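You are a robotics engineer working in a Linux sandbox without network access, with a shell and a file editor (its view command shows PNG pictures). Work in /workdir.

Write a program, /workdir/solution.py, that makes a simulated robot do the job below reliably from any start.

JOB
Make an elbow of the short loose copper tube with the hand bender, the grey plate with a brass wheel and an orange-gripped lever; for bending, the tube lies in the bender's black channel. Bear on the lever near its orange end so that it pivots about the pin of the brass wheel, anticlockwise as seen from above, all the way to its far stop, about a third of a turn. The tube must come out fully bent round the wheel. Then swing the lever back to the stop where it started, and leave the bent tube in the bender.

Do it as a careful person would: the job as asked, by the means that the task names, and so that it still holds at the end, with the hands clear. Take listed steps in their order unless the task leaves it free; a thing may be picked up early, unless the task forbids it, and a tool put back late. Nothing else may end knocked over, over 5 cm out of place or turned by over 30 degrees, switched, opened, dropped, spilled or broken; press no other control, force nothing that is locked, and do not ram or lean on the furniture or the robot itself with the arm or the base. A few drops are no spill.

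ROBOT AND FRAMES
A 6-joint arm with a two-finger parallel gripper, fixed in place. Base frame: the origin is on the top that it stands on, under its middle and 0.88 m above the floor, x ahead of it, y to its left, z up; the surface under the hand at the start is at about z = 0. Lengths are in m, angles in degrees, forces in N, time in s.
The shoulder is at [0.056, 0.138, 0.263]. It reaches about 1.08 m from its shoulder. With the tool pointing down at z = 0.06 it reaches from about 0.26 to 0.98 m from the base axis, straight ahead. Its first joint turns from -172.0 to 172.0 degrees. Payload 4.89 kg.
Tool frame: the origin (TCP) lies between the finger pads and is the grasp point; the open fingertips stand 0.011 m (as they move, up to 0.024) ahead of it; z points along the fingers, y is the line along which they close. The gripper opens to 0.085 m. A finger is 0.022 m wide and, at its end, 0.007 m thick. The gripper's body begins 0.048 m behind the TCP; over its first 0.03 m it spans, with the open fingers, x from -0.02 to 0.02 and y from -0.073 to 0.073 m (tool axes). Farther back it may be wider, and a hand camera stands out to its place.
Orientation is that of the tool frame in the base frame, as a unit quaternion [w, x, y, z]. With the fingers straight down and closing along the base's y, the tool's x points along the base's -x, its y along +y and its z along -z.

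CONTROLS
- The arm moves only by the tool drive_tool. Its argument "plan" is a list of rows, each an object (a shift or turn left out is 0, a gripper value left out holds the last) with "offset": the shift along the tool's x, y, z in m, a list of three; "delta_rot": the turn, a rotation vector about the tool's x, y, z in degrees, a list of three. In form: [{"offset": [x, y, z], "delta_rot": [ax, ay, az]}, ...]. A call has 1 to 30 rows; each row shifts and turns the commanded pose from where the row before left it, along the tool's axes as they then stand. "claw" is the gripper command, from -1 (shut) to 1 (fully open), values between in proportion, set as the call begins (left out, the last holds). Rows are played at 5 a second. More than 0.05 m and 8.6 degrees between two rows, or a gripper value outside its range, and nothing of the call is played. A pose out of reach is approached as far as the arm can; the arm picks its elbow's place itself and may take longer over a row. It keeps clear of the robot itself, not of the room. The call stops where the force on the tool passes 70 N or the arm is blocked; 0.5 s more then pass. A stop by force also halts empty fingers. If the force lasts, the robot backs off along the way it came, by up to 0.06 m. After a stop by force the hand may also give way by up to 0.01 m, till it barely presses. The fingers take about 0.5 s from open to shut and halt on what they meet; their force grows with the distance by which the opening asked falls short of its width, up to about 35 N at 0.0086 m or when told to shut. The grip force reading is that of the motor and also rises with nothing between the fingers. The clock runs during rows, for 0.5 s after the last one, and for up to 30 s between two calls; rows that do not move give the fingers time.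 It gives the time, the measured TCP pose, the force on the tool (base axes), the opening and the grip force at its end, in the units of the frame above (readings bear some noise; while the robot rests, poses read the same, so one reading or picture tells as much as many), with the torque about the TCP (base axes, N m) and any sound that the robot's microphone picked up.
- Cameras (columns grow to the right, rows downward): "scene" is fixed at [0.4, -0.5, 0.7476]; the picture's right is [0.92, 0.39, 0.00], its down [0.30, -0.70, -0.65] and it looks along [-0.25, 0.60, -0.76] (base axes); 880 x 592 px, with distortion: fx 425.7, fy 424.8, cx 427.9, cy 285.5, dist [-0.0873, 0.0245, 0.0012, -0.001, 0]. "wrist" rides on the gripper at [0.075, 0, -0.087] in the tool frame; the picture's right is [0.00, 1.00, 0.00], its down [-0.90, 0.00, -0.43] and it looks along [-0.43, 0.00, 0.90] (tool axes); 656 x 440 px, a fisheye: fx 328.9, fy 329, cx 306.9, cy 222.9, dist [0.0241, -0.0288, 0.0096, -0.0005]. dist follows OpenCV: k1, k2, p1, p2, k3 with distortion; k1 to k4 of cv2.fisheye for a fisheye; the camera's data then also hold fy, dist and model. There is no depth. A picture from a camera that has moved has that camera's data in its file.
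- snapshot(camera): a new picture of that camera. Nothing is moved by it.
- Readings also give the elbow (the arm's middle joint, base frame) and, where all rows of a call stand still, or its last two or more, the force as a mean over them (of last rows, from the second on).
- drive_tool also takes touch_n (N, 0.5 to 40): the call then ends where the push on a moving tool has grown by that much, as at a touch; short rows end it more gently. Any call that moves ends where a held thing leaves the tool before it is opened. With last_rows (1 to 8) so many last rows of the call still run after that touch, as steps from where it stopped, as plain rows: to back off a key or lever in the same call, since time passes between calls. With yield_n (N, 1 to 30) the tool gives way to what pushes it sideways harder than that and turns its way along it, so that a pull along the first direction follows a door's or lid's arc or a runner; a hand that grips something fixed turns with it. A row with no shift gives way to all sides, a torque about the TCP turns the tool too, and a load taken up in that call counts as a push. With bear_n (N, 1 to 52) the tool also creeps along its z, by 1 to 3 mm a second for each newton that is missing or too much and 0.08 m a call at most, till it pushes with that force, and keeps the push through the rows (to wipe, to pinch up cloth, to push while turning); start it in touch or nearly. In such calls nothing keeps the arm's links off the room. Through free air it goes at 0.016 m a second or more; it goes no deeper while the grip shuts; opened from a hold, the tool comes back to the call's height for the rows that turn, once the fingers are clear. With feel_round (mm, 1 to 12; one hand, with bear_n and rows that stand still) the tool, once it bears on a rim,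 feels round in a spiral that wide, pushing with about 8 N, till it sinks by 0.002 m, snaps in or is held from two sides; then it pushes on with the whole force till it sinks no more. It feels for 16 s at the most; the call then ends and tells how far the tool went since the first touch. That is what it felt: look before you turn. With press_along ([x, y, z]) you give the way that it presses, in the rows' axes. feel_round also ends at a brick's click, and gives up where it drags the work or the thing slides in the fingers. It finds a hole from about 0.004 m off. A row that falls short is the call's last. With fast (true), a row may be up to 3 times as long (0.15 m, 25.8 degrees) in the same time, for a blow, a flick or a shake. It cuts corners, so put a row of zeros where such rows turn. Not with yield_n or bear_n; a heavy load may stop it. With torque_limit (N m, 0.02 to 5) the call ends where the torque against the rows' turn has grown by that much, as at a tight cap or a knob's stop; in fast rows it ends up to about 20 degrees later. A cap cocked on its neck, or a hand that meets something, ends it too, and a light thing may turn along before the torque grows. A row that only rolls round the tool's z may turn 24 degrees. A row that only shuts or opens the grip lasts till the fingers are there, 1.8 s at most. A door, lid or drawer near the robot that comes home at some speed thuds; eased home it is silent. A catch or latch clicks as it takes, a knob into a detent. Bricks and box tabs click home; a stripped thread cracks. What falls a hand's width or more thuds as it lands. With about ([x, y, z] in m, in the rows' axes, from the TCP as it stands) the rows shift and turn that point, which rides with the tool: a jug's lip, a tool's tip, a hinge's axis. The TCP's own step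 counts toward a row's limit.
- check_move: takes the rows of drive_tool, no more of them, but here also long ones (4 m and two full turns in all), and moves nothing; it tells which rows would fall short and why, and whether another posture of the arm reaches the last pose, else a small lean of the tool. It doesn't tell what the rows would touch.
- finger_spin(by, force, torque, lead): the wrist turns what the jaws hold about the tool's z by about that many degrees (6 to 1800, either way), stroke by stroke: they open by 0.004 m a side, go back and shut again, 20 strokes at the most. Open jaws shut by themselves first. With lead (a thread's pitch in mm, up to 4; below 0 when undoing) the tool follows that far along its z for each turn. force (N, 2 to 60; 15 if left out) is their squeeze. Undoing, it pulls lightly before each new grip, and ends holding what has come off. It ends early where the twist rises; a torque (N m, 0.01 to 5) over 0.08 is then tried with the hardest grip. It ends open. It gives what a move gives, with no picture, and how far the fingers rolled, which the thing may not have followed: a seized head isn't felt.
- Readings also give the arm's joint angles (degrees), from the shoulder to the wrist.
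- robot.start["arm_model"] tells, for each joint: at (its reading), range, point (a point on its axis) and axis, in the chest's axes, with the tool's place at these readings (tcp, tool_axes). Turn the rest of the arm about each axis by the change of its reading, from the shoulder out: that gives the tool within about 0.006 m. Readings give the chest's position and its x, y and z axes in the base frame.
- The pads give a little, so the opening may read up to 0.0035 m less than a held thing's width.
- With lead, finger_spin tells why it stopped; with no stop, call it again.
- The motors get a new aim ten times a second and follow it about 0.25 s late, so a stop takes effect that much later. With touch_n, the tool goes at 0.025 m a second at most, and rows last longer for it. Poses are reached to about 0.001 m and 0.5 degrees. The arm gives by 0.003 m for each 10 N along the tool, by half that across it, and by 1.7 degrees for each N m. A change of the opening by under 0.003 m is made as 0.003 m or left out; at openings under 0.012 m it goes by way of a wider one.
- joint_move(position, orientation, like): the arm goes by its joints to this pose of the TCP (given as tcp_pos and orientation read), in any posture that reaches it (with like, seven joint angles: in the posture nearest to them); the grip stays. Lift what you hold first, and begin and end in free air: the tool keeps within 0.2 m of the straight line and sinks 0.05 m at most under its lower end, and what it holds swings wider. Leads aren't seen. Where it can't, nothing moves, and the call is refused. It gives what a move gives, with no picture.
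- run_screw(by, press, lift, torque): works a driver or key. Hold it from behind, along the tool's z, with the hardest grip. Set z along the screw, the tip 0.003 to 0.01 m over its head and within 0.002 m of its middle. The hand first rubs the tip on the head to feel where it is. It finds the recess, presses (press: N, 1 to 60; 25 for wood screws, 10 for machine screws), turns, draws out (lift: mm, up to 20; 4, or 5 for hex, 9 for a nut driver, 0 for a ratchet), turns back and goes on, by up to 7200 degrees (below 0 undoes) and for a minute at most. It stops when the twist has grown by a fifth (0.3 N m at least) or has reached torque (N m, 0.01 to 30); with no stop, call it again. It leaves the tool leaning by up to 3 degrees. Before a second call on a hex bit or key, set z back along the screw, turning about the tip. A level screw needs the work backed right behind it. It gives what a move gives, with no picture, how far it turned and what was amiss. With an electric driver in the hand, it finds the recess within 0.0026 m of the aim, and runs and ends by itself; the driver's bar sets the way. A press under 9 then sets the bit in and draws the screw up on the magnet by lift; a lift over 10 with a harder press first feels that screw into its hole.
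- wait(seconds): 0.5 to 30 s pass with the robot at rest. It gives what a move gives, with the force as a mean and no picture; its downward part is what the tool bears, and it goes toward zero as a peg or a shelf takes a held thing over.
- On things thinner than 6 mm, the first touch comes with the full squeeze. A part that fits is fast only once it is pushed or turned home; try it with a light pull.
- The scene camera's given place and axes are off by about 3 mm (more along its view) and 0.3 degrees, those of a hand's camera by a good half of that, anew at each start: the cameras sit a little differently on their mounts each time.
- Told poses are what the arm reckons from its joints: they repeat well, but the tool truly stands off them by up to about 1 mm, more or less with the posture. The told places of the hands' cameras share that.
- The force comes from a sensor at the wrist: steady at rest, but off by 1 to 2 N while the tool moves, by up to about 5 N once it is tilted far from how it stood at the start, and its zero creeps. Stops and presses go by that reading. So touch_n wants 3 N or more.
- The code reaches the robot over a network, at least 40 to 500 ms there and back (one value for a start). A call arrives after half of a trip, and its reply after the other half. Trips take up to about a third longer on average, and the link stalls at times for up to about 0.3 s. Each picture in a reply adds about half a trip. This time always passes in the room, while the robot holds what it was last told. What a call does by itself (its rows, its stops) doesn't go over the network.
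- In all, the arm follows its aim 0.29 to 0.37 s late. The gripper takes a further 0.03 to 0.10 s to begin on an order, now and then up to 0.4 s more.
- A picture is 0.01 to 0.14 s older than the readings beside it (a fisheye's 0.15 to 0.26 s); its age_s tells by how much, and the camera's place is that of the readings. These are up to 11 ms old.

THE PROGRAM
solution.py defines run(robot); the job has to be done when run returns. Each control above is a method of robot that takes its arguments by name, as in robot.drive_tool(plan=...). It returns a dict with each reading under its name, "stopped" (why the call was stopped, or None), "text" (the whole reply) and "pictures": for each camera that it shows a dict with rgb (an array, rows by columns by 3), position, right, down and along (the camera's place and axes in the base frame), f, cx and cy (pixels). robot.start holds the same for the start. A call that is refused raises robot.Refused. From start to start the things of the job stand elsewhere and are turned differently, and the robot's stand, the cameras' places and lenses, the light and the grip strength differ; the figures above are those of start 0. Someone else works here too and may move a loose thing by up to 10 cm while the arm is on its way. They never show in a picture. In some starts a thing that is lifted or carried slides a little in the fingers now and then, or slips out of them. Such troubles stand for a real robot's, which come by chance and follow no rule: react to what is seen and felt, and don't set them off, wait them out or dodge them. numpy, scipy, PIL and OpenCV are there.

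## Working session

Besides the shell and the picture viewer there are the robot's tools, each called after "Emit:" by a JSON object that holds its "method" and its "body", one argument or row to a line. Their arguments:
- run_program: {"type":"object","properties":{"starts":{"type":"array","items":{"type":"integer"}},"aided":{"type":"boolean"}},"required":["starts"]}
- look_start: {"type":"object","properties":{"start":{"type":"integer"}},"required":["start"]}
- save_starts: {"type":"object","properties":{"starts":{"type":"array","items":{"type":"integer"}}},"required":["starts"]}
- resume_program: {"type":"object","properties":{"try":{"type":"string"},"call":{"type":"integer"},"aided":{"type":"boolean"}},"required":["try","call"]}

Start 0 reads:
t: 0.0
tcp_pos: [0.601, 0.1482, 0.3262]
orientation: [0.0, -0.001, 1.0, -0.001]
wrist_force: [0.0, 0.0, 0.0]
torque: [0.0, 0.0, 0.0]
opening: 0.0852
finger_force: 0.2
joint angles: [1.5, 9.4, 0.0, 97.4, 106.8, 90.1, 1.5]
elbow: [0.13, 0.009, 0.6819]
chest position: [-0.0, 0.0003, 0.2629]
chest axes: [[1.0, 0.0004, 0.0], [-0.0004, 1.0, 0.0], [0.0, 0.0, 1.0]]
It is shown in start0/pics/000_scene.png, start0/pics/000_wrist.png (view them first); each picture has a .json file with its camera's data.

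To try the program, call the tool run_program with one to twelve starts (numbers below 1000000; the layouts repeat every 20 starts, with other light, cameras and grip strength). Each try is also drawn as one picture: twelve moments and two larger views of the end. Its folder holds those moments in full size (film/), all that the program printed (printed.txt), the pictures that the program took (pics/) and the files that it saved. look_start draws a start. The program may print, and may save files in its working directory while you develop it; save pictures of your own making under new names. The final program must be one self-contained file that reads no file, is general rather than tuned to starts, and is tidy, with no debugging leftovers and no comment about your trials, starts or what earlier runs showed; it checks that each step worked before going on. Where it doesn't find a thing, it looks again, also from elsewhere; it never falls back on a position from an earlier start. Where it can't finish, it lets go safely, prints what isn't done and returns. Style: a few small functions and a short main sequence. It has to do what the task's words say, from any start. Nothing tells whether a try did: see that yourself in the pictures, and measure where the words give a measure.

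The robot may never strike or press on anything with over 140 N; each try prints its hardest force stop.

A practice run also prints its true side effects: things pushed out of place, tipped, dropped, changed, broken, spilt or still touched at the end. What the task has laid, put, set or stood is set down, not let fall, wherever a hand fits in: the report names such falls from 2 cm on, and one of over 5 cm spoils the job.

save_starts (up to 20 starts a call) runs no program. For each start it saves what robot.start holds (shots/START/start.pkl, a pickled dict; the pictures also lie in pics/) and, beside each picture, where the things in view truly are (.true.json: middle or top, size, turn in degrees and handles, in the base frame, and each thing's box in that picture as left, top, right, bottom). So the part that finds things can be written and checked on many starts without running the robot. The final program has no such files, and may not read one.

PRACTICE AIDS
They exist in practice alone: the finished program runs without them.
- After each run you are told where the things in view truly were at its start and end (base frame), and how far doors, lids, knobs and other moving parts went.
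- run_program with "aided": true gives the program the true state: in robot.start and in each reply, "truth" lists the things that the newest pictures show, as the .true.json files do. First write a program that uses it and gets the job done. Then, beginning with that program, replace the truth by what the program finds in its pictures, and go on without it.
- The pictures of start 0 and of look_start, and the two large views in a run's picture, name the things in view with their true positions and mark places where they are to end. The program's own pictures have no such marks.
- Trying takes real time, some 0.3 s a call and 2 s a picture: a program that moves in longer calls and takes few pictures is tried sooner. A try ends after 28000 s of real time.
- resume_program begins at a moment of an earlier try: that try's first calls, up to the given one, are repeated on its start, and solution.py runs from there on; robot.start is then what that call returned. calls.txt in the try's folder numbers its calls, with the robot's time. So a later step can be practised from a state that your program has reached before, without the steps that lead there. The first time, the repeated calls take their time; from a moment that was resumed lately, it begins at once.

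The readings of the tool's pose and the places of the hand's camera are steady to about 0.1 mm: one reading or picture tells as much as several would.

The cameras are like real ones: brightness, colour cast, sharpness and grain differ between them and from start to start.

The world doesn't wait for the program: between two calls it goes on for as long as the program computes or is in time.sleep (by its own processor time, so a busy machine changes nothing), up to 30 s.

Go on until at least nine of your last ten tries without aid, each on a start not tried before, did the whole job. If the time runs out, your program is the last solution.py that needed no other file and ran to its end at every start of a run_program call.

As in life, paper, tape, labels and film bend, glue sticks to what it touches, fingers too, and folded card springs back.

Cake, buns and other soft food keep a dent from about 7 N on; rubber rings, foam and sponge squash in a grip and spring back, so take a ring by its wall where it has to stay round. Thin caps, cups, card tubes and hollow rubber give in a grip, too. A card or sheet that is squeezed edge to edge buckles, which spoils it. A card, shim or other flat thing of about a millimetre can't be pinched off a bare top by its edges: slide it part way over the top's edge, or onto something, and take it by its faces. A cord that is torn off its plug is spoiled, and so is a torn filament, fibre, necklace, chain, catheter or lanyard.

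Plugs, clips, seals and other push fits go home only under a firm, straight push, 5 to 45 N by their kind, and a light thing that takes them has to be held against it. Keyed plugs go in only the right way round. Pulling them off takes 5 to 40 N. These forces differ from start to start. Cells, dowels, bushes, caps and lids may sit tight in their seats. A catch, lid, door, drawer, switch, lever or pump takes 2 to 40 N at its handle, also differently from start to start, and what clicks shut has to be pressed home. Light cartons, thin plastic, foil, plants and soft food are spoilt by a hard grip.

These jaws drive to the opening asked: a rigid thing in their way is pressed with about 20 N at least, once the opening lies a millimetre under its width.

```bash
cd /workdir; ls -laR . | head -50; cat start0/pics/*.json
```

```text
.:
total 16
drwxr-xr-x  4 agent agent 4096 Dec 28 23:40 .
drwxr-xr-x 22 root  root  4096 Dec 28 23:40 ..
drwxr-xr-x  2 agent agent 4096 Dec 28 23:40 pics
drwxr-xr-x  3 agent agent 4096 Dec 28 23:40 start0

./pics:
total 8
drwxr-xr-x 2 agent agent 4096 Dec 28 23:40 .
drwxr-xr-x 4 agent agent 4096 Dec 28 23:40 ..

./start0:
total 12
drwxr-xr-x 3 agent agent 4096 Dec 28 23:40 .
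drwxr-xr-x 4 agent agent 4096 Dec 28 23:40 ..
drwxr-xr-x 2 agent agent 4096 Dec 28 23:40 pics

./start0/pics:
total 1248
drwxr-xr-x 2 agent agent   4096 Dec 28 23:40 .
drwxr-xr-x 3 agent agent   4096 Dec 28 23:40 ..
-rw-r--r-- 1 agent agent    270 Jan  1  1970 000_scene.json
-rw-r--r-- 1 agent agent 856392 Jan  1  1970 000_scene.png
-rw-r--r-- 1 agent agent    270 Jan  1  1970 000_wrist.json
-rw-r--r-- 1 agent agent 397676 Jan  1  1970 000_wrist.png
{"position": [0.4, -0.5, 0.7476], "right": [0.9206, 0.3904, 0.0], "down": [0.2978, -0.7023, -0.6466], "along": [-0.2525, 0.5953, -0.7628], "f": 425.7, "cx": 427.9, "cy": 285.5, "fy": 424.8, "dist": [-0.0873, 0.0245, 0.0012, -0.001, 0], "model": "radial", "age_s": 0.033}{"position": [0.5252, 0.1488, 0.4141], "right": [-0.0021, 1.0, -0.0002], "down": [0.903, 0.002, 0.4297], "along": [0.4297, 0.0006, -0.903], "f": 328.9, "cx": 306.9, "cy": 222.9, "fy": 329.0, "dist": [0.0241, -0.0288, 0.0096, -0.0005], "model": "fisheye", "age_s": 0.211}
```

View /workdir/start0/pics/000_scene.png

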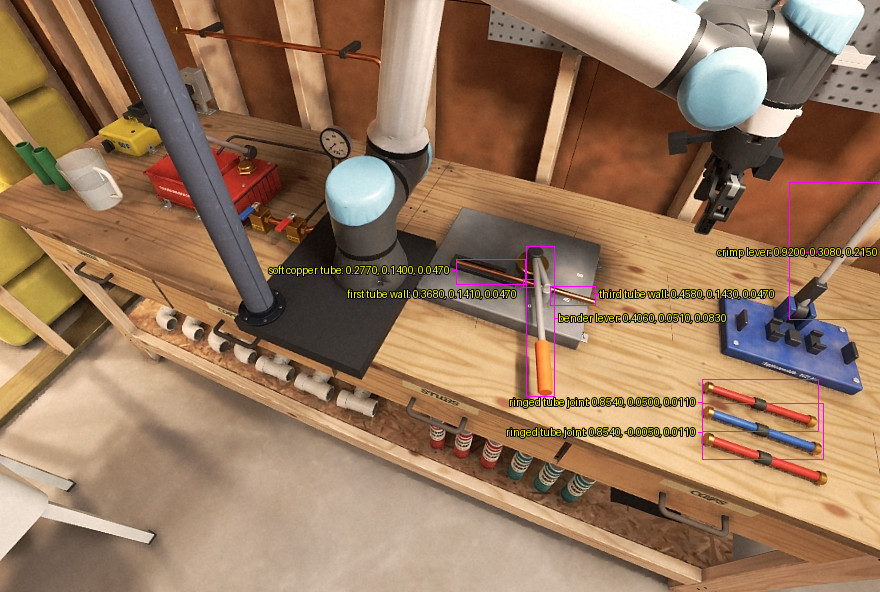

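View /workdir/start0/pics/000_wrist.png

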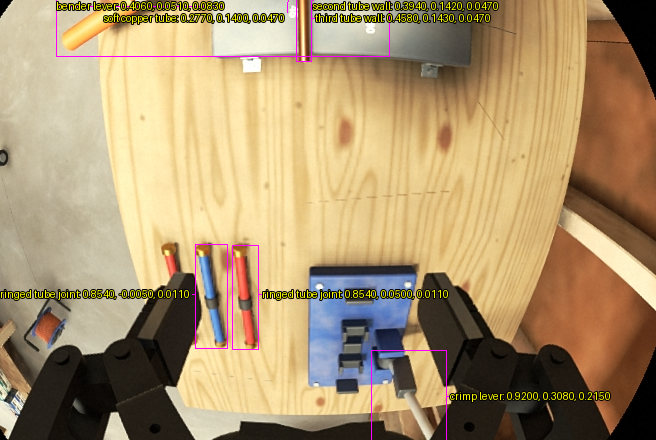

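Emit:
{"method": "save_starts", "body": {
  "starts": [0,1,2,3,4,5,6,7,8,9,10,11,12,13,14,15,16,17,18,19]
}}

```text
shots/0: start.pkl, pics/000_scene.true.json, pics/000_wrist.true.json
shots/1: start.pkl, pics/000_scene.true.json, pics/000_wrist.true.json
shots/2: start.pkl, pics/000_scene.true.json, pics/000_wrist.true.json
shots/3: start.pkl, pics/000_scene.true.json, pics/000_wrist.true.json
shots/4: start.pkl, pics/000_scene.true.json, pics/000_wrist.true.json
shots/5: start.pkl, pics/000_scene.true.json, pics/000_wrist.true.json
shots/6: start.pkl, pics/000_scene.true.json, pics/000_wrist.true.json
shots/7: start.pkl, pics/000_scene.true.json, pics/000_wrist.true.json
shots/8: start.pkl, pics/000_scene.true.json, pics/000_wrist.true.json
shots/9: start.pkl, pics/000_scene.true.json, pics/000_wrist.true.json
shots/10: start.pkl, pics/000_scene.true.json, pics/000_wrist.true.json
shots/11: start.pkl, pics/000_scene.true.json, pics/000_wrist.true.json
shots/12: start.pkl, pics/000_scene.true.json, pics/000_wrist.true.json
shots/13: start.pkl, pics/000_scene.true.json, pics/000_wrist.true.json
shots/14: start.pkl, pics/000_scene.true.json, pics/000_wrist.true.json
shots/15: start.pkl, pics/000_scene.true.json, pics/000_wrist.true.json
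shots/16: start.pkl, pics/000_scene.true.json, pics/000_wrist.true.json
shots/17: start.pkl, pics/000_scene.true.json, pics/000_wrist.true.json
shots/18: start.pkl, pics/000_scene.true.json, pics/000_wrist.true.json
shots/19: start.pkl, pics/000_scene.true.json, pics/000_wrist.true.json
```

```bash
cd /workdir; ls shots/0 shots/0/pics; cat shots/0/pics/*.true.json; python3 -c "
import pickle
d=pickle.load(open('shots/0/start.pkl','rb'))
for k,v in d.items():
    if k=='pictures':
        for c,p in v.items(): print(c,{a:(b.shape if a=='rgb' else b) for a,b in p.items()})
    else: print(k,v)
"; python3 -c "import cv2,scipy,numpy,sys;print(cv2.__version__,scipy.__version__,numpy.__version__,sys.version)"; nproc
```

```text
shots/0:
pics
start.pkl

shots/0/pics:
000_scene.json
000_scene.png
000_scene.true.json
000_wrist.json
000_wrist.png
000_wrist.true.json
{"time_s": 0.0, "things": [{"name": "bender lever", "centre": [0.406, 0.051, 0.083], "handles": [[0.44, -0.076, 0.085]], "moves": "turns", "axis": [0.0, 0.0, 1.0], "pivot": [0.36, 0.192, 0.085], "now": 0.0, "shut_open": [0.0, 118.0], "box": [526, 246, 554, 396]}, {"name": "second tube wall", "centre": [0.394, 0.142, 0.047], "moves": "turns", "axis": [0.0, 0.0, 1.0], "pivot": [0.381, 0.141, 0.047], "now": 0.0, "shut_open": [0.0, 31.0]}, {"name": "third tube wall", "centre": [0.458, 0.143, 0.047], "moves": "turns", "axis": [0.0, 0.0, 1.0], "pivot": [0.407, 0.142, 0.047], "now": 0.0, "shut_open": [0.0, 31.0], "box": [550, 286, 595, 305]}, {"name": "first tube wall", "centre": [0.368, 0.141, 0.047], "moves": "turns", "axis": [0.0, 0.0, 1.0], "pivot": [0.355, 0.141, 0.047], "now": 0.0, "shut_open": [0.0, 31.0], "box": [523, 279, 534, 287]}, {"name": "crimp lever", "centre": [0.92, 0.308, 0.215], "handles": [[0.92, 0.34, 0.373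]], "moves": "turns", "axis": [1.0, 0.0, 0.0], "pivot": [0.92, 0.275, 0.07], "now": -0.0, "shut_open": [0.0, 90.0], "box": [789, 182, 891, 319]}, {"name": "ringed tube joint", "centre": [0.854, 0.05, 0.011], "size": [0.2, 0.022, 0.022], "yaw": 0.0, "tilt": 0, "foot_top_z": [0.0, 0.022], "box": [702, 379, 818, 431]}, {"name": "soft copper tube", "centre": [0.277, 0.14, 0.047], "size": [0.156, 0.012, 0.013], "yaw": 1.0, "tilt": 0, "foot_top_z": [0.04, 0.053], "box": [456, 259, 525, 284]}, {"name": "ringed tube joint", "centre": [0.854, -0.005, 0.011], "size": [0.2, 0.022, 0.022], "yaw": 0.0, "tilt": 0, "foot_top_z": [0.0, 0.022], "box": [702, 403, 823, 459]}]}{"time_s": 0.0, "things": [{"name": "bender lever", "centre": [0.406, 0.051, 0.083], "handles": [[0.44, -0.076, 0.085]], "moves": "turns", "axis": [0.0, 0.0, 1.0], "pivot": [0.36, 0.192, 0.085], "now": 0.0, "shut_open": [0.0, 118.0], "box": [56, -93, 389, 56]}, {"name": "second tube wall", "centre": [0.394, 0.142, 0.047], "moves": "turns", "axis": [0.0, 0.0, 1.0], "pivot": [0.381, 0.141, 0.047], "now": 0.0, "shut_open": [0.0, 31.0], "box": [296, -50, 309, -29]}, {"name": "third tube wall", "centre": [0.458, 0.143, 0.047], "moves": "turns", "axis": [0.0, 0.0, 1.0], "pivot": [0.407, 0.142, 0.047], "now": 0.0, "shut_open": [0.0, 31.0], "box": [296, -30, 311, 61]}, {"name": "first tube wall", "centre": [0.368, 0.141, 0.047], "moves": "turns", "axis": [0.0, 0.0, 1.0], "pivot": [0.355, 0.141, 0.047], "now": 0.0, "shut_open": [0.0, 31.0]}, {"name": "crimp lever", "centre": [0.92, 0.308, 0.215], "handles": [[0.92, 0.34, 0.373]], "moves": "turns", "axis": [1.0, 0.0, 0.0], "pivot": [0.92, 0.275, 0.07], "now": -0.0, "shut_open": [0.0, 90.0], "box": [371, 350, 446, 448]}, {"name": "ringed tube joint", "centre": [0.854, 0.05, 0.011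], "size": [0.2, 0.022, 0.022], "yaw": 0.0, "tilt": 0, "foot_top_z": [0.0, 0.022], "box": [232, 245, 258, 349]}, {"name": "soft copper tube", "centre": [0.277, 0.14, 0.047], "size": [0.156, 0.012, 0.013], "yaw": 1.0, "tilt": 0, "foot_top_z": [0.04, 0.053], "box": [291, -151, 308, -71]}, {"name": "ringed tube joint", "centre": [0.854, -0.005, 0.011], "size": [0.2, 0.022, 0.022], "yaw": 0.0, "tilt": 0, "foot_top_z": [0.0, 0.022], "box": [195, 244, 227, 348]}]}stopped None
text t: 0.0
tcp_pos: [0.601, 0.1482, 0.3262]
orientation: [0.0, -0.001, 1.0, -0.001]
wrist_force: [0.0, 0.0, 0.0]
torque: [0.0, 0.0, 0.0]
opening: 0.0852
finger_force: 0.2
joint angles: [1.5, 9.4, 0.0, 97.4, 106.8, 90.1, 1.5]
elbow: [0.13, 0.009, 0.6819]
chest position: [-0.0, 0.0003, 0.2629]
chest axes: [[1.0, 0.0004, 0.0], [-0.0004, 1.0, 0.0], [0.0, 0.0, 1.0]]
t 0.0
tcp_pos [0.601, 0.1482, 0.3262]
orientation [0.0, -0.001, 1.0, -0.001]
wrist_force [0.0, 0.0, 0.0]
torque [0.0, 0.0, 0.0]
opening 0.0852
finger_force 0.2
joint angles [1.5, 9.4, 0.0, 97.4, 106.8, 90.1, 1.5]
elbow [0.13, 0.009, 0.6819]
chest position [-0.0, 0.0003, 0.2629]
chest axes [[1.0, 0.0004, 0.0], [-0.0004, 1.0, 0.0], [0.0, 0.0, 1.0]]
scene {'position': array([ 0.4   , -0.5   ,  0.7476]), 'right': array([0.9206, 0.3904, 0.    ]), 'down': array([ 0.2978, -0.7023, -0.6466]), 'along': array([-0.2525,  0.5953, -0.7628]), 'f': 425.7, 'cx': 427.9, 'cy': 285.5, 'fy': 424.8, 'dist': array([-0.0873,  0.0245,  0.0012, -0.001 ,  0.    ]), 'model': 'radial', 'age_s': 0.033, 'rgb': (592, 880, 3)}
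wrist {'position': array([0.5252, 0.1488, 0.4141]), 'right': array([-2.1e-03,  1.0e+00, -2.0e-04]), 'down': array([0.903 , 0.002 , 0.4297]), 'along': array([ 4.297e-01,  6.000e-04, -9.030e-01]), 'f': 328.9, 'cx': 306.9, 'cy': 222.9, 'fy': 329.0, 'dist': array([ 0.0241, -0.0288,  0.0096, -0.0005]), 'model': 'fisheye', 'age_s': 0.211, 'rgb': (440, 656, 3)}
arm_model {'at': [1.52, 9.44, 0.0, 97.44, 106.84, 90.08, 1.47], 'range': [[-170.0, 170.0], [-95.0, 112.0], [0.0, 0.0], [2.0, 164.0], [-66.0, 273.0], [-170.0, 170.0], [-175.0, 175.0]], 'point': [[0.06, 0.0, 0.0], [0.0563, 0.138, 0.0], [0.0563, 0.138, 0.0], [0.1295, 0.0088, 0.4193], [0.5045, 0.0188, 0.3055], [0.5011, 0.1458, 0.3055], [0.601, 0.1483, 0.2054]], 'axis': [[0.0, 0.0, 1.0], [-0.0266, 0.9996, 0.0], [0.0, 0.0, 0.0], [-0.0266, 0.9996, 0.0], [0.0266, -0.9996, 0.0], [-0.9996, -0.0266, 0.0007], [-0.0007, -0.0013, -1.0]], 'slides': [False, False, False, False, False, False, False], 'tcp': [0.6009, 0.1481, 0.0633], 'tool_axes': [[-1.0, -0.0009, 0.0007], [-0.0009, 1.0, -0.0013], [-0.0007, -0.0013, -1.0]]}
4.12.0 1.16.1 2.3.5 3.13.15 (main, Aug  5 2026, 12:25:43) [GCC 15.3.0]
2
```

```bash
cd /workdir; mkdir -p my; python3 -c "
import pickle,numpy as np,cv2
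ims=[]
for s in range(20):
    d=pickle.load(open(f'shots/{s}/start.pkl','rb'))
    im=d['pictures']['scene']['rgb'][:,:,::-1].copy()
    print(s,im.shape,d['tcp_pos'],d['pictures']['scene']['position'],d['pictures']['wrist']['rgb'].shape)
    im=cv2.resize(im,(880,592))
    cv2.putText(im,str(s),(10,40),0,1.3,(0,255,0),3)
    ims.append(im)
for k in range(5):
    a=ims[4*k:4*k+4]
    cv2.imwrite(f'my/sc{k}.png',np.vstack([np.hstack(a[:2]),np.hstack(a[2:])]))
"
```

```text
0 (592, 880, 3) [0.601, 0.1482, 0.3262] [ 0.4    -0.5     0.7476] (440, 656, 3)
1 (592, 880, 3) [0.4641, 0.1438, 0.2334] [ 0.05   -0.5     0.5875] (440, 656, 3)
2 (592, 880, 3) [0.4907, -0.0874, 0.2519] [ 0.05   -0.5     0.5875] (440, 656, 3)
3 (592, 880, 3) [0.4257, 0.3833, 0.237] [ 0.05   -0.5     0.5876] (440, 656, 3)
4 (592, 880, 3) [0.608, 0.0078, 0.3235] [ 0.4    -0.5     0.5875] (440, 656, 3)
5 (592, 880, 3) [0.309, 0.3595, 0.2283] [ 0.05   -0.5     0.5875] (440, 656, 3)
6 (592, 880, 3) [0.4758, -0.3857, 0.2895] [ 0.05   -0.5     0.5875] (440, 656, 3)
7 (592, 880, 3) [0.5608, 0.2234, 0.3301] [ 0.4    -0.5     0.5875] (440, 656, 3)
8 (592, 880, 3) [0.352, 0.3473, 0.2472] [ 0.05   -0.65    0.5875] (440, 656, 3)
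9 (592, 880, 3) [0.4686, 0.181, 0.2926] [ 0.4    -0.65    0.5875] (440, 656, 3)
10 (592, 880, 3) [0.4468, 0.2799, 0.3126] [ 0.4    -0.65    0.5875] (440, 656, 3)
11 (592, 880, 3) [0.2966, 0.3704, 0.314] [ 0.05   -0.5     0.5875] (440, 656, 3)
12 (592, 880, 3) [0.589, 0.1407, 0.2667] [ 0.4001 -0.4993  0.5869] (440, 656, 3)
13 (592, 880, 3) [0.4205, -0.0999, 0.3096] [ 0.05   -0.5     0.5875] (440, 656, 3)
14 (592, 880, 3) [0.3115, 0.3153, 0.2945] [ 0.4    -0.65    0.5876] (440, 656, 3)
15 (592, 880, 3) [0.5119, 0.1262, 0.3076] [ 0.4    -0.5     0.5875] (440, 656, 3)
16 (592, 880, 3) [0.2904, 0.3517, 0.2643] [ 0.05   -0.5     0.5875] (440, 656, 3)
17 (592, 880, 3) [0.3104, 0.3593, 0.289] [ 0.4    -0.65    0.5876] (440, 656, 3)
18 (592, 880, 3) [0.389, -0.2916, 0.2801] [ 0.05   -0.5     0.5875] (440, 656, 3)
19 (592, 880, 3) [0.467, -0.1545, 0.2498] [ 0.05   -0.5     0.5876] (440, 656, 3)
```

View /workdir/my/sc0.png

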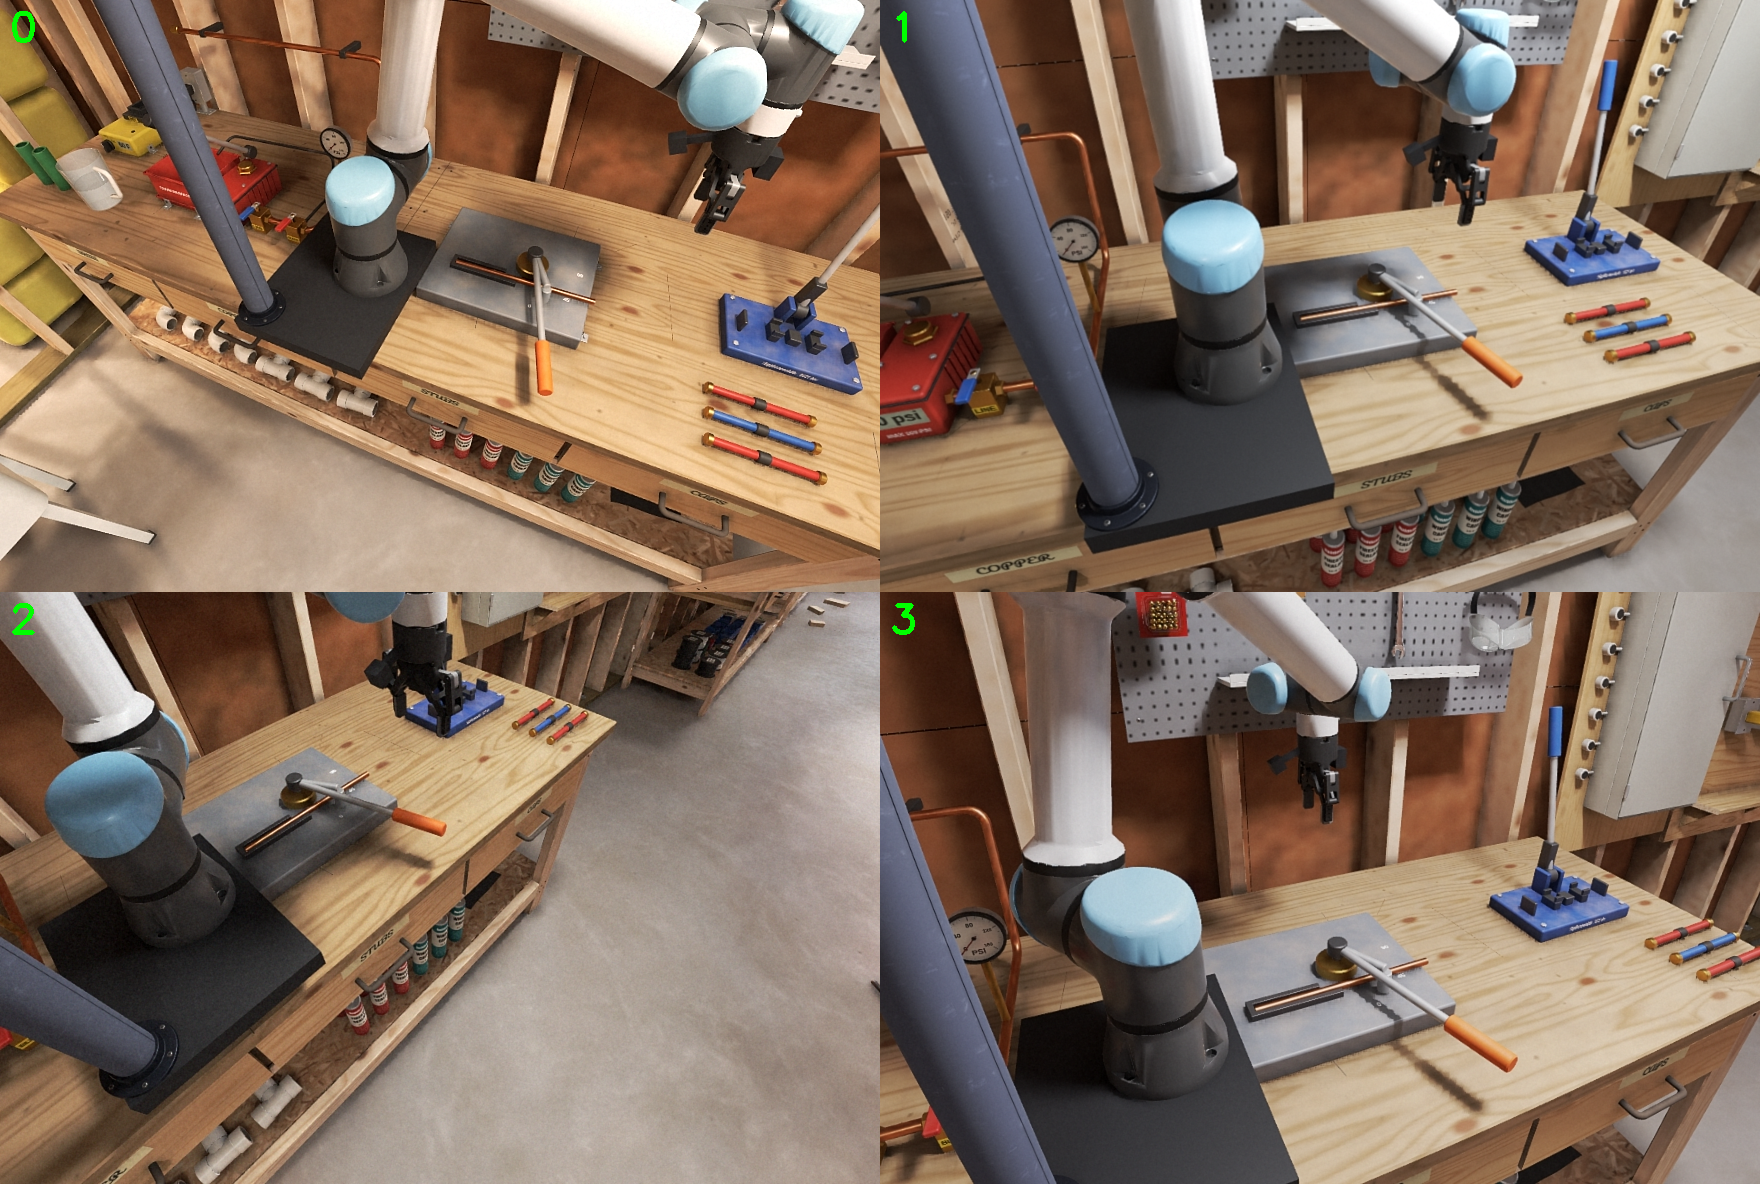

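View /workdir/my/sc1.png

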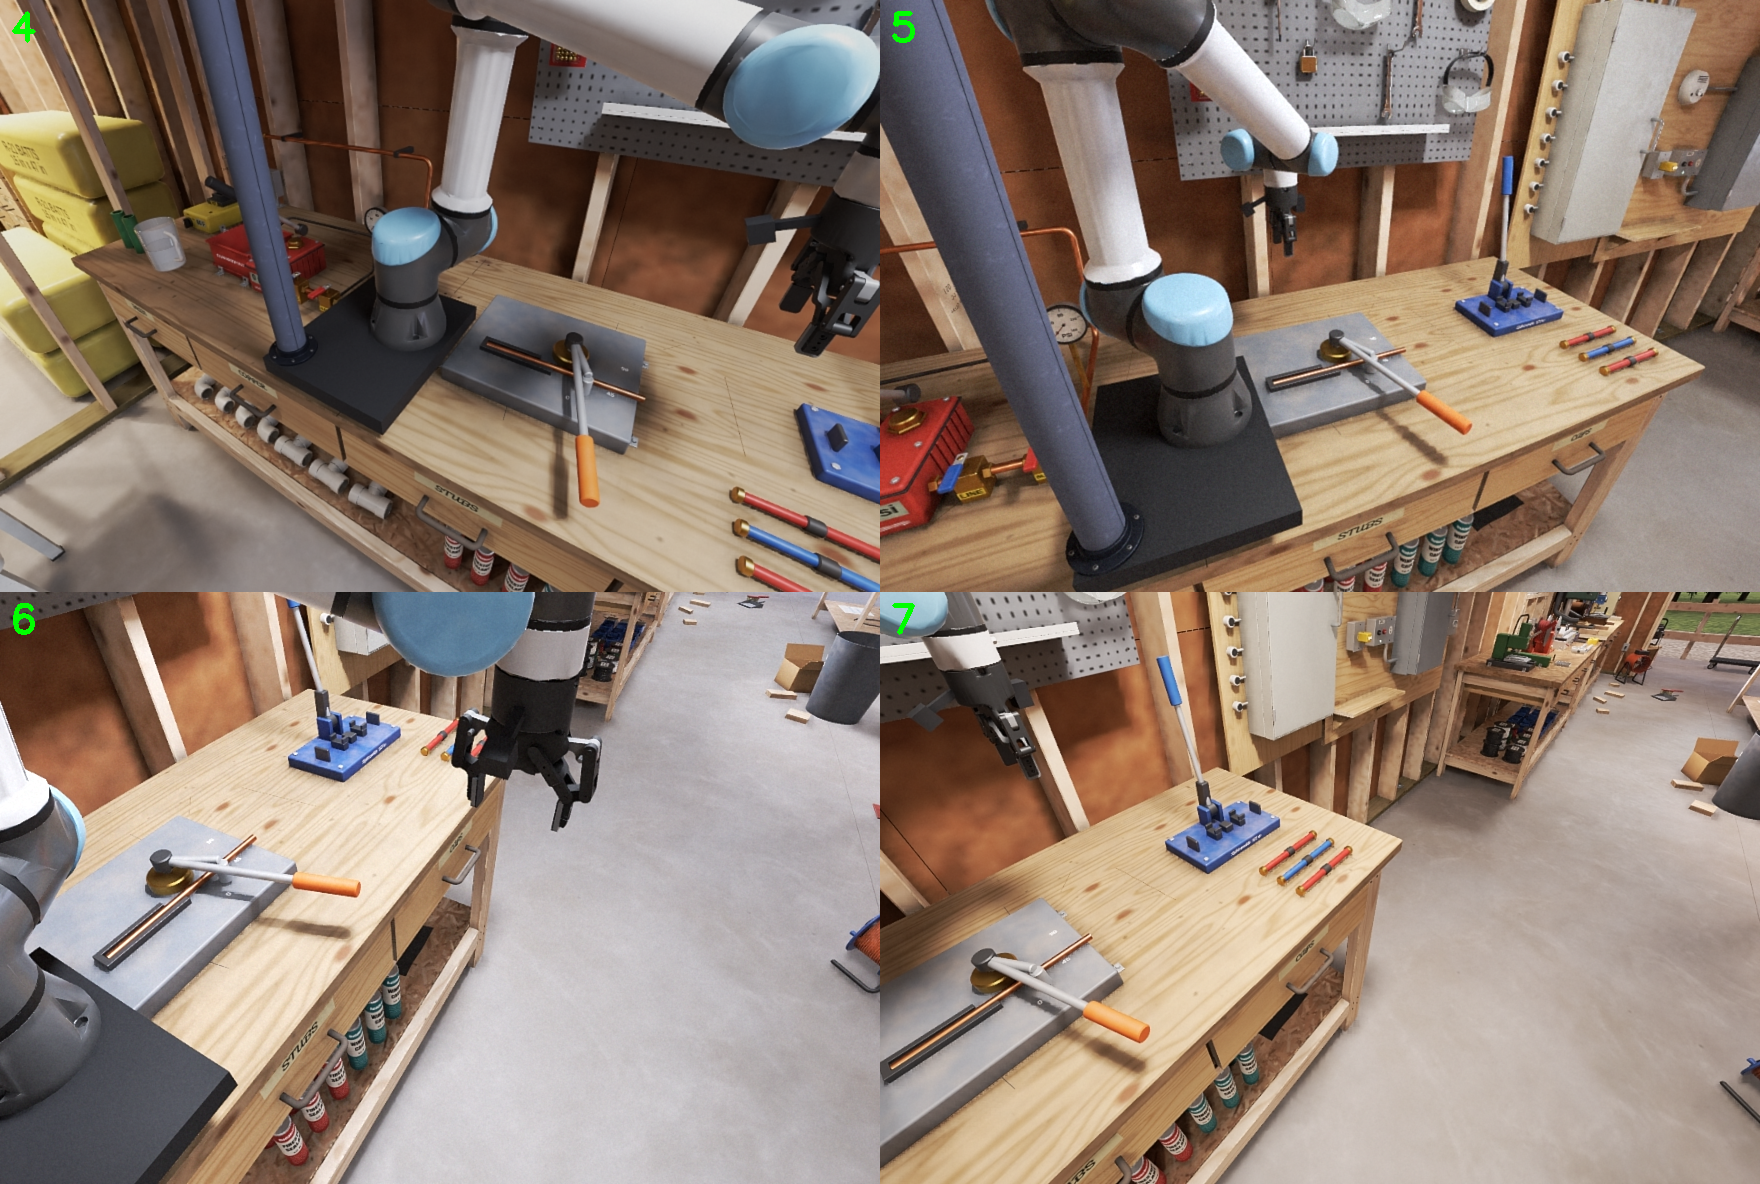

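```bash
cd /workdir; python3 -c "
import json,numpy as np
for s in range(20):
    T={}
    for c in ('scene','wrist'):
        for t in json.load(open(f'shots/{s}/pics/000_{c}.true.json'))['things']: T.setdefault(t['name'],t)
    l=T.get('bender lever'); u=T.get('soft copper tube')
    if l:
        p=np.array(l['pivot']);h=np.array(l['handles'][0]);d=h-p
        print(s,'piv',p,'R %.3f ang %.1f'%(np.hypot(*d[:2]),np.degrees(np.arctan2(d[1],d[0]))),l['now'],l['shut_open'],end=' | ')
    if u: print(u['centre'],u['size'],u['yaw'],[T[k]['centre'] for k in ('third tube wall',) if k in T],end='')
    print('\n     ',list(T))
"
```

```text
0 piv [0.36  0.192 0.085] R 0.280 ang -73.4 0.0 [0.0, 118.0] | [0.277, 0.14, 0.047] [0.156, 0.012, 0.013] 1.0 [[0.458, 0.143, 0.047]]
      ['bender lever', 'second tube wall', 'third tube wall', 'first tube wall', 'crimp lever', 'ringed tube joint', 'soft copper tube']
1 piv [0.36  0.192 0.085] R 0.280 ang -73.4 0.0 [0.0, 118.0] | [0.277, 0.14, 0.047] [0.156, 0.012, 0.013] 1.0 [[0.458, 0.143, 0.047]]
      ['bender lever', 'second tube wall', 'third tube wall', 'first tube wall', 'soft copper tube', 'ringed tube joint', 'stubs drawer']
2 piv [0.36  0.142 0.085] R 0.280 ang -73.2 0.0 [0.0, 118.0] | [0.277, 0.09, 0.047] [0.156, 0.012, 0.013] 1.0 [[0.458, 0.093, 0.047]]
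      ['bender lever', 'second tube wall', 'third tube wall', 'first tube wall', 'soft copper tube']
3 piv [0.36  0.142 0.085] R 0.280 ang -73.4 0.0 [0.0, 118.0] | [0.277, 0.09, 0.047] [0.156, 0.012, 0.013] 1.0 [[0.458, 0.093, 0.047]]
      ['bender lever', 'second tube wall', 'third tube wall', 'first tube wall', 'soft copper tube', 'padlock', 'spanner', 'fixings pack']
4 piv [0.36  0.142 0.085] R 0.280 ang -73.4 0.0 [0.0, 118.0] | [0.277, 0.09, 0.047] [0.156, 0.012, 0.013] 1.0 [[0.458, 0.093, 0.047]]
      ['bender lever', 'second tube wall', 'third tube wall', 'ringed tube joint', 'first tube wall', 'crimp lever', 'soft copper tube']
5 piv [0.36  0.142 0.085] R 0.280 ang -73.4 0.0 [0.0, 118.0] | [0.277, 0.09, 0.047] [0.156, 0.012, 0.013] 1.0 [[0.458, 0.093, 0.047]]
      ['bender lever', 'second tube wall', 'soft copper tube', 'first tube wall', 'third tube wall', 'fixings pack']
6 piv [0.36  0.142 0.085] R 0.280 ang -73.4 0.0 [0.0, 118.0] | 
      ['bender lever', 'second tube wall']
7 piv [0.36  0.142 0.085] R 0.280 ang -73.4 0.0 [0.0, 118.0] | [0.277, 0.09, 0.047] [0.156, 0.012, 0.013] 1.0 [[0.458, 0.093, 0.047]]
      ['bender lever', 'second tube wall', 'third tube wall', 'first tube wall', 'crimp lever', 'soft copper tube']
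8 piv [0.36  0.192 0.085] R 0.280 ang -73.4 0.0 [0.0, 118.0] | [0.277, 0.14, 0.047] [0.156, 0.012, 0.013] 1.0 [[0.458, 0.143, 0.047]]
      ['bender lever', 'second tube wall', 'first tube wall', 'soft copper tube', 'third tube wall']
9 piv [0.36  0.142 0.085] R 0.280 ang -73.4 0.0 [0.0, 118.0] | [0.277, 0.09, 0.047] [0.156, 0.012, 0.013] 1.0 [[0.458, 0.093, 0.047]]
      ['bender lever', 'second tube wall', 'third tube wall', 'first tube wall', 'soft copper tube']
10 piv [0.36  0.142 0.085] R 0.280 ang -73.4 0.0 [0.0, 118.0] | [0.277, 0.09, 0.047] [0.156, 0.012, 0.013] 1.0 [[0.458, 0.093, 0.047]]
      ['bender lever', 'second tube wall', 'third tube wall', 'first tube wall', 'soft copper tube', 'spanner']
11 piv [0.36  0.142 0.085] R 0.280 ang -73.4 0.0 [0.0, 118.0] | [0.277, 0.09, 0.047] [0.156, 0.012, 0.013] 1.0 [[0.458, 0.093, 0.047]]
      ['bender lever', 'second tube wall', 'fixings pack', 'soft copper tube', 'first tube wall', 'third tube wall']
12 piv [0.36  0.142 0.085] R 0.280 ang -73.2 0.0 [0.0, 118.0] | [0.277, 0.09, 0.047] [0.156, 0.012, 0.013] 1.0 [[0.458, 0.093, 0.047]]
      ['bender lever', 'second tube wall', 'third tube wall', 'first tube wall', 'crimp lever', 'soft copper tube', 'ringed tube joint']
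13 piv [0.36  0.142 0.085] R 0.280 ang -73.2 0.0 [0.0, 118.0] | [0.277, 0.09, 0.047] [0.156, 0.012, 0.013] 1.0 [[0.458, 0.093, 0.047]]
      ['bender lever', 'second tube wall', 'third tube wall', 'first tube wall', 'soft copper tube']
14 piv [0.36  0.192 0.085] R 0.280 ang -73.4 0.0 [0.0, 118.0] | [0.277, 0.14, 0.047] [0.156, 0.012, 0.013] 1.0 [[0.458, 0.143, 0.047]]
      ['bender lever', 'soft copper tube', 'first tube wall', 'third tube wall', 'fixings pack', 'padlock']
15 piv [0.36  0.142 0.085] R 0.280 ang -73.2 0.0 [0.0, 118.0] | [0.277, 0.09, 0.047] [0.156, 0.012, 0.013] 1.0 [[0.458, 0.093, 0.047]]
      ['bender lever', 'second tube wall', 'third tube wall', 'first tube wall', 'soft copper tube', 'ringed tube joint', 'crimp lever']
16 piv [0.36  0.192 0.085] R 0.280 ang -73.4 0.0 [0.0, 118.0] | [0.277, 0.14, 0.047] [0.156, 0.012, 0.013] 1.0 [[0.458, 0.143, 0.047]]
      ['bender lever', 'second tube wall', 'soft copper tube', 'first tube wall', 'third tube wall', 'fixings pack']
17 piv [0.36  0.142 0.085] R 0.280 ang -73.4 0.0 [0.0, 118.0] | [0.277, 0.09, 0.047] [0.156, 0.012, 0.013] 1.0 [[0.458, 0.093, 0.047]]
      ['bender lever', 'second tube wall', 'fixings pack', 'soft copper tube', 'first tube wall', 'third tube wall', 'padlock']
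18 piv [0.36  0.142 0.085] R 0.280 ang -73.2 0.0 [0.0, 118.0] | 
      ['bender lever', 'second tube wall', 'first tube wall']
19 piv [0.36  0.192 0.085] R 0.280 ang -73.4 0.0 [0.0, 118.0] | [0.277, 0.14, 0.047] [0.156, 0.012, 0.013] 1.0 [[0.458, 0.143, 0.047]]
      ['bender lever', 'second tube wall', 'third tube wall', 'first tube wall', 'soft copper tube']
```

```bash
cd /workdir; cat > my/geo.py <<'E'
import numpy as np, cv2
def proj(pic, P):
    P=np.atleast_2d(P)-pic['position']
    c=np.stack([P@pic['right'],P@pic['down'],P@pic['along']],1)
    K=np.array([[pic['f'],0,pic['cx']],[0,pic.get('fy',pic['f']),pic['cy']],[0,0,1]])
    if pic.get('model')=='fisheye':
        uv,_=cv2.fisheye.projectPoints(c[None],np.zeros(3),np.zeros(3),K,np.array(pic['dist'],float))
    else:
        uv,_=cv2.projectPoints(c,np.zeros(3),np.zeros(3),K,np.array(pic.get('dist',np.zeros(5)),float))
    return uv.reshape(-1,2)
E
python3 -c "
import pickle,numpy as np,cv2,json,sys
sys.path.insert(0,'my')
from geo import *
ims=[]
for s in range(20):
    d=pickle.load(open(f'shots/{s}/start.pkl','rb'))
    p=d['pictures']['scene']
    T={}
    for c in ('scene','wrist'):
        for t in json.load(open(f'shots/{s}/pics/000_{c}.true.json'))['things']: T.setdefault(t['name'],t)
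    pv=np.array(T['bender lever']['pivot'])
    u,v=proj(p,pv+[0,-0.08,-0.02])[0].astype(int)
    im=cv2.copyMakeBorder(p['rgb'][:,:,::-1],200,200,200,200,0)[v+200-110:v+200+110,u+200-170:u+200+170].copy()
    cv2.putText(im,str(s),(10,30),0,1,(0,255,0),2)
    ims.append(im)
    print(s,p['f'],p['model'],d['pictures']['wrist']['f'],d['pictures']['wrist']['model'],d['orientation'],d['joint angles'],d['chest position'])
cv2.imwrite('my/all.png',np.vstack([np.hstack(ims[5*k:5*k+5]) for k in range(4)]))
cv2.imwrite('my/z.png',cv2.resize(np.hstack([ims[6],ims[4]]),None,fx=2.6,fy=2.6,interpolation=cv2.INTER_CUBIC))
"
```

```text
0 425.7 radial 328.9 fisheye [0.0, -0.001, 1.0, -0.001] [1.5, 9.4, 0.0, 97.4, 106.8, 90.1, 1.5] [-0.0, 0.0003, 0.2629]
1 481.1 radial 328.9 fisheye [0.0, 0.0, 1.0, 0.0] [1.4, -3.0, 0.0, 125.8, 122.7, 90.0, 1.4] [0.0, -0.0001, 0.263]
2 407.6 radial 328.9 fisheye [0.0, 0.0, 1.0, 0.0] [-29.2, -3.0, 0.0, 122.6, 119.5, 90.0, -29.3] [-0.0002, -0.0001, 0.2631]
3 513.8 radial 328.9 fisheye [0.0, -0.001, 1.0, 0.0] [31.7, 10.4, 0.0, 110.7, 121.0, 90.0, 31.6] [-0.0003, -0.0, 0.263]
4 379.9 radial 328.9 fisheye [0.0, 0.0, 1.0, 0.0] [-13.3, 7.8, 0.0, 99.8, 107.6, 90.0, -13.3] [-0.0, 0.0, 0.2629]
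5 394.7 radial 328.9 fisheye [0.0, 0.0, 1.0, 0.001] [37.4, -1.3, 0.0, 125.0, 123.7, 89.9, 37.4] [-0.0001, -0.0001, 0.263]
6 481.1 radial 328.9 fisheye [0.0, 0.0, 1.0, 0.0] [-56.5, 11.9, 0.0, 100.1, 112.1, 90.0, -56.5] [0.0001, 0.0001, 0.2628]
7 388.3 radial 328.9 fisheye [0.001, -0.001, 1.0, 0.0] [9.9, 7.6, 0.0, 99.1, 106.7, 90.0, 9.8] [0.0001, 0.0002, 0.2631]
8 350.7 radial 328.9 fisheye [0.0, 0.0, 1.0, 0.0] [32.7, -0.6, 0.0, 121.1, 120.4, 90.0, 32.7] [0.0001, -0.0, 0.263]
9 387.8 radial 328.9 fisheye [0.001, 0.0, 1.0, 0.0] [6.4, -4.8, 0.0, 117.6, 112.9, 90.0, 6.5] [-0.0, 0.0002, 0.2629]
10 509.2 radial 328.9 fisheye [0.0, 0.0, 1.0, 0.0] [19.6, -1.4, 0.0, 111.3, 109.9, 90.0, 19.6] [0.0, 0.0001, 0.263]
11 445.7 radial 328.9 fisheye [0.0, 0.0, 1.0, 0.0] [39.7, -7.0, 0.0, 116.2, 109.2, 90.0, 39.7] [0.0, -0.0, 0.2631]
12 427.8 radial 328.9 fisheye [-0.001, 0.0, 1.0, 0.0] [0.7, 10.7, 0.0, 105.3, 115.8, 90.0, 0.8] [-0.0001, -0.0001, 0.2629]
13 386.1 radial 328.9 fisheye [0.001, -0.001, 1.0, -0.001] [-36.5, -17.1, 0.0, 124.6, 107.6, 90.0, -36.6] [-0.0002, 0.0, 0.2629]
14 467.8 radial 328.9 fisheye [0.0, 0.0, 1.0, 0.0] [32.0, -11.5, 0.0, 122.9, 111.4, 90.0, 32.0] [0.0, 0.0001, 0.2631]
15 449.9 radial 328.9 fisheye [0.0, -0.001, 1.0, 0.0] [-1.0, -2.3, 0.0, 112.9, 110.6, 90.0, -1.1] [-0.0, 0.0001, 0.263]
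16 510.1 radial 328.9 fisheye [0.0, -0.001, 1.0, 0.0] [38.1, -6.8, 0.0, 123.9, 117.1, 90.0, 38.1] [-0.0001, 0.0001, 0.263]
17 440.0 radial 328.9 fisheye [0.001, 0.001, 1.0, 0.001] [37.3, -5.9, 0.0, 119.2, 113.4, 90.0, 37.4] [0.0001, -0.0001, 0.2629]
18 499.5 radial 328.9 fisheye [0.0, 0.0, 1.0, 0.0] [-59.3, -5.0, 0.0, 119.8, 114.8, 90.0, -59.3] [0.0001, -0.0002, 0.2631]
19 429.1 radial 328.9 fisheye [-0.001, 0.0, 1.0, 0.0] [-38.7, -3.4, 0.0, 123.3, 119.8, 90.0, -38.7] [-0.0, 0.0001, 0.263]
```

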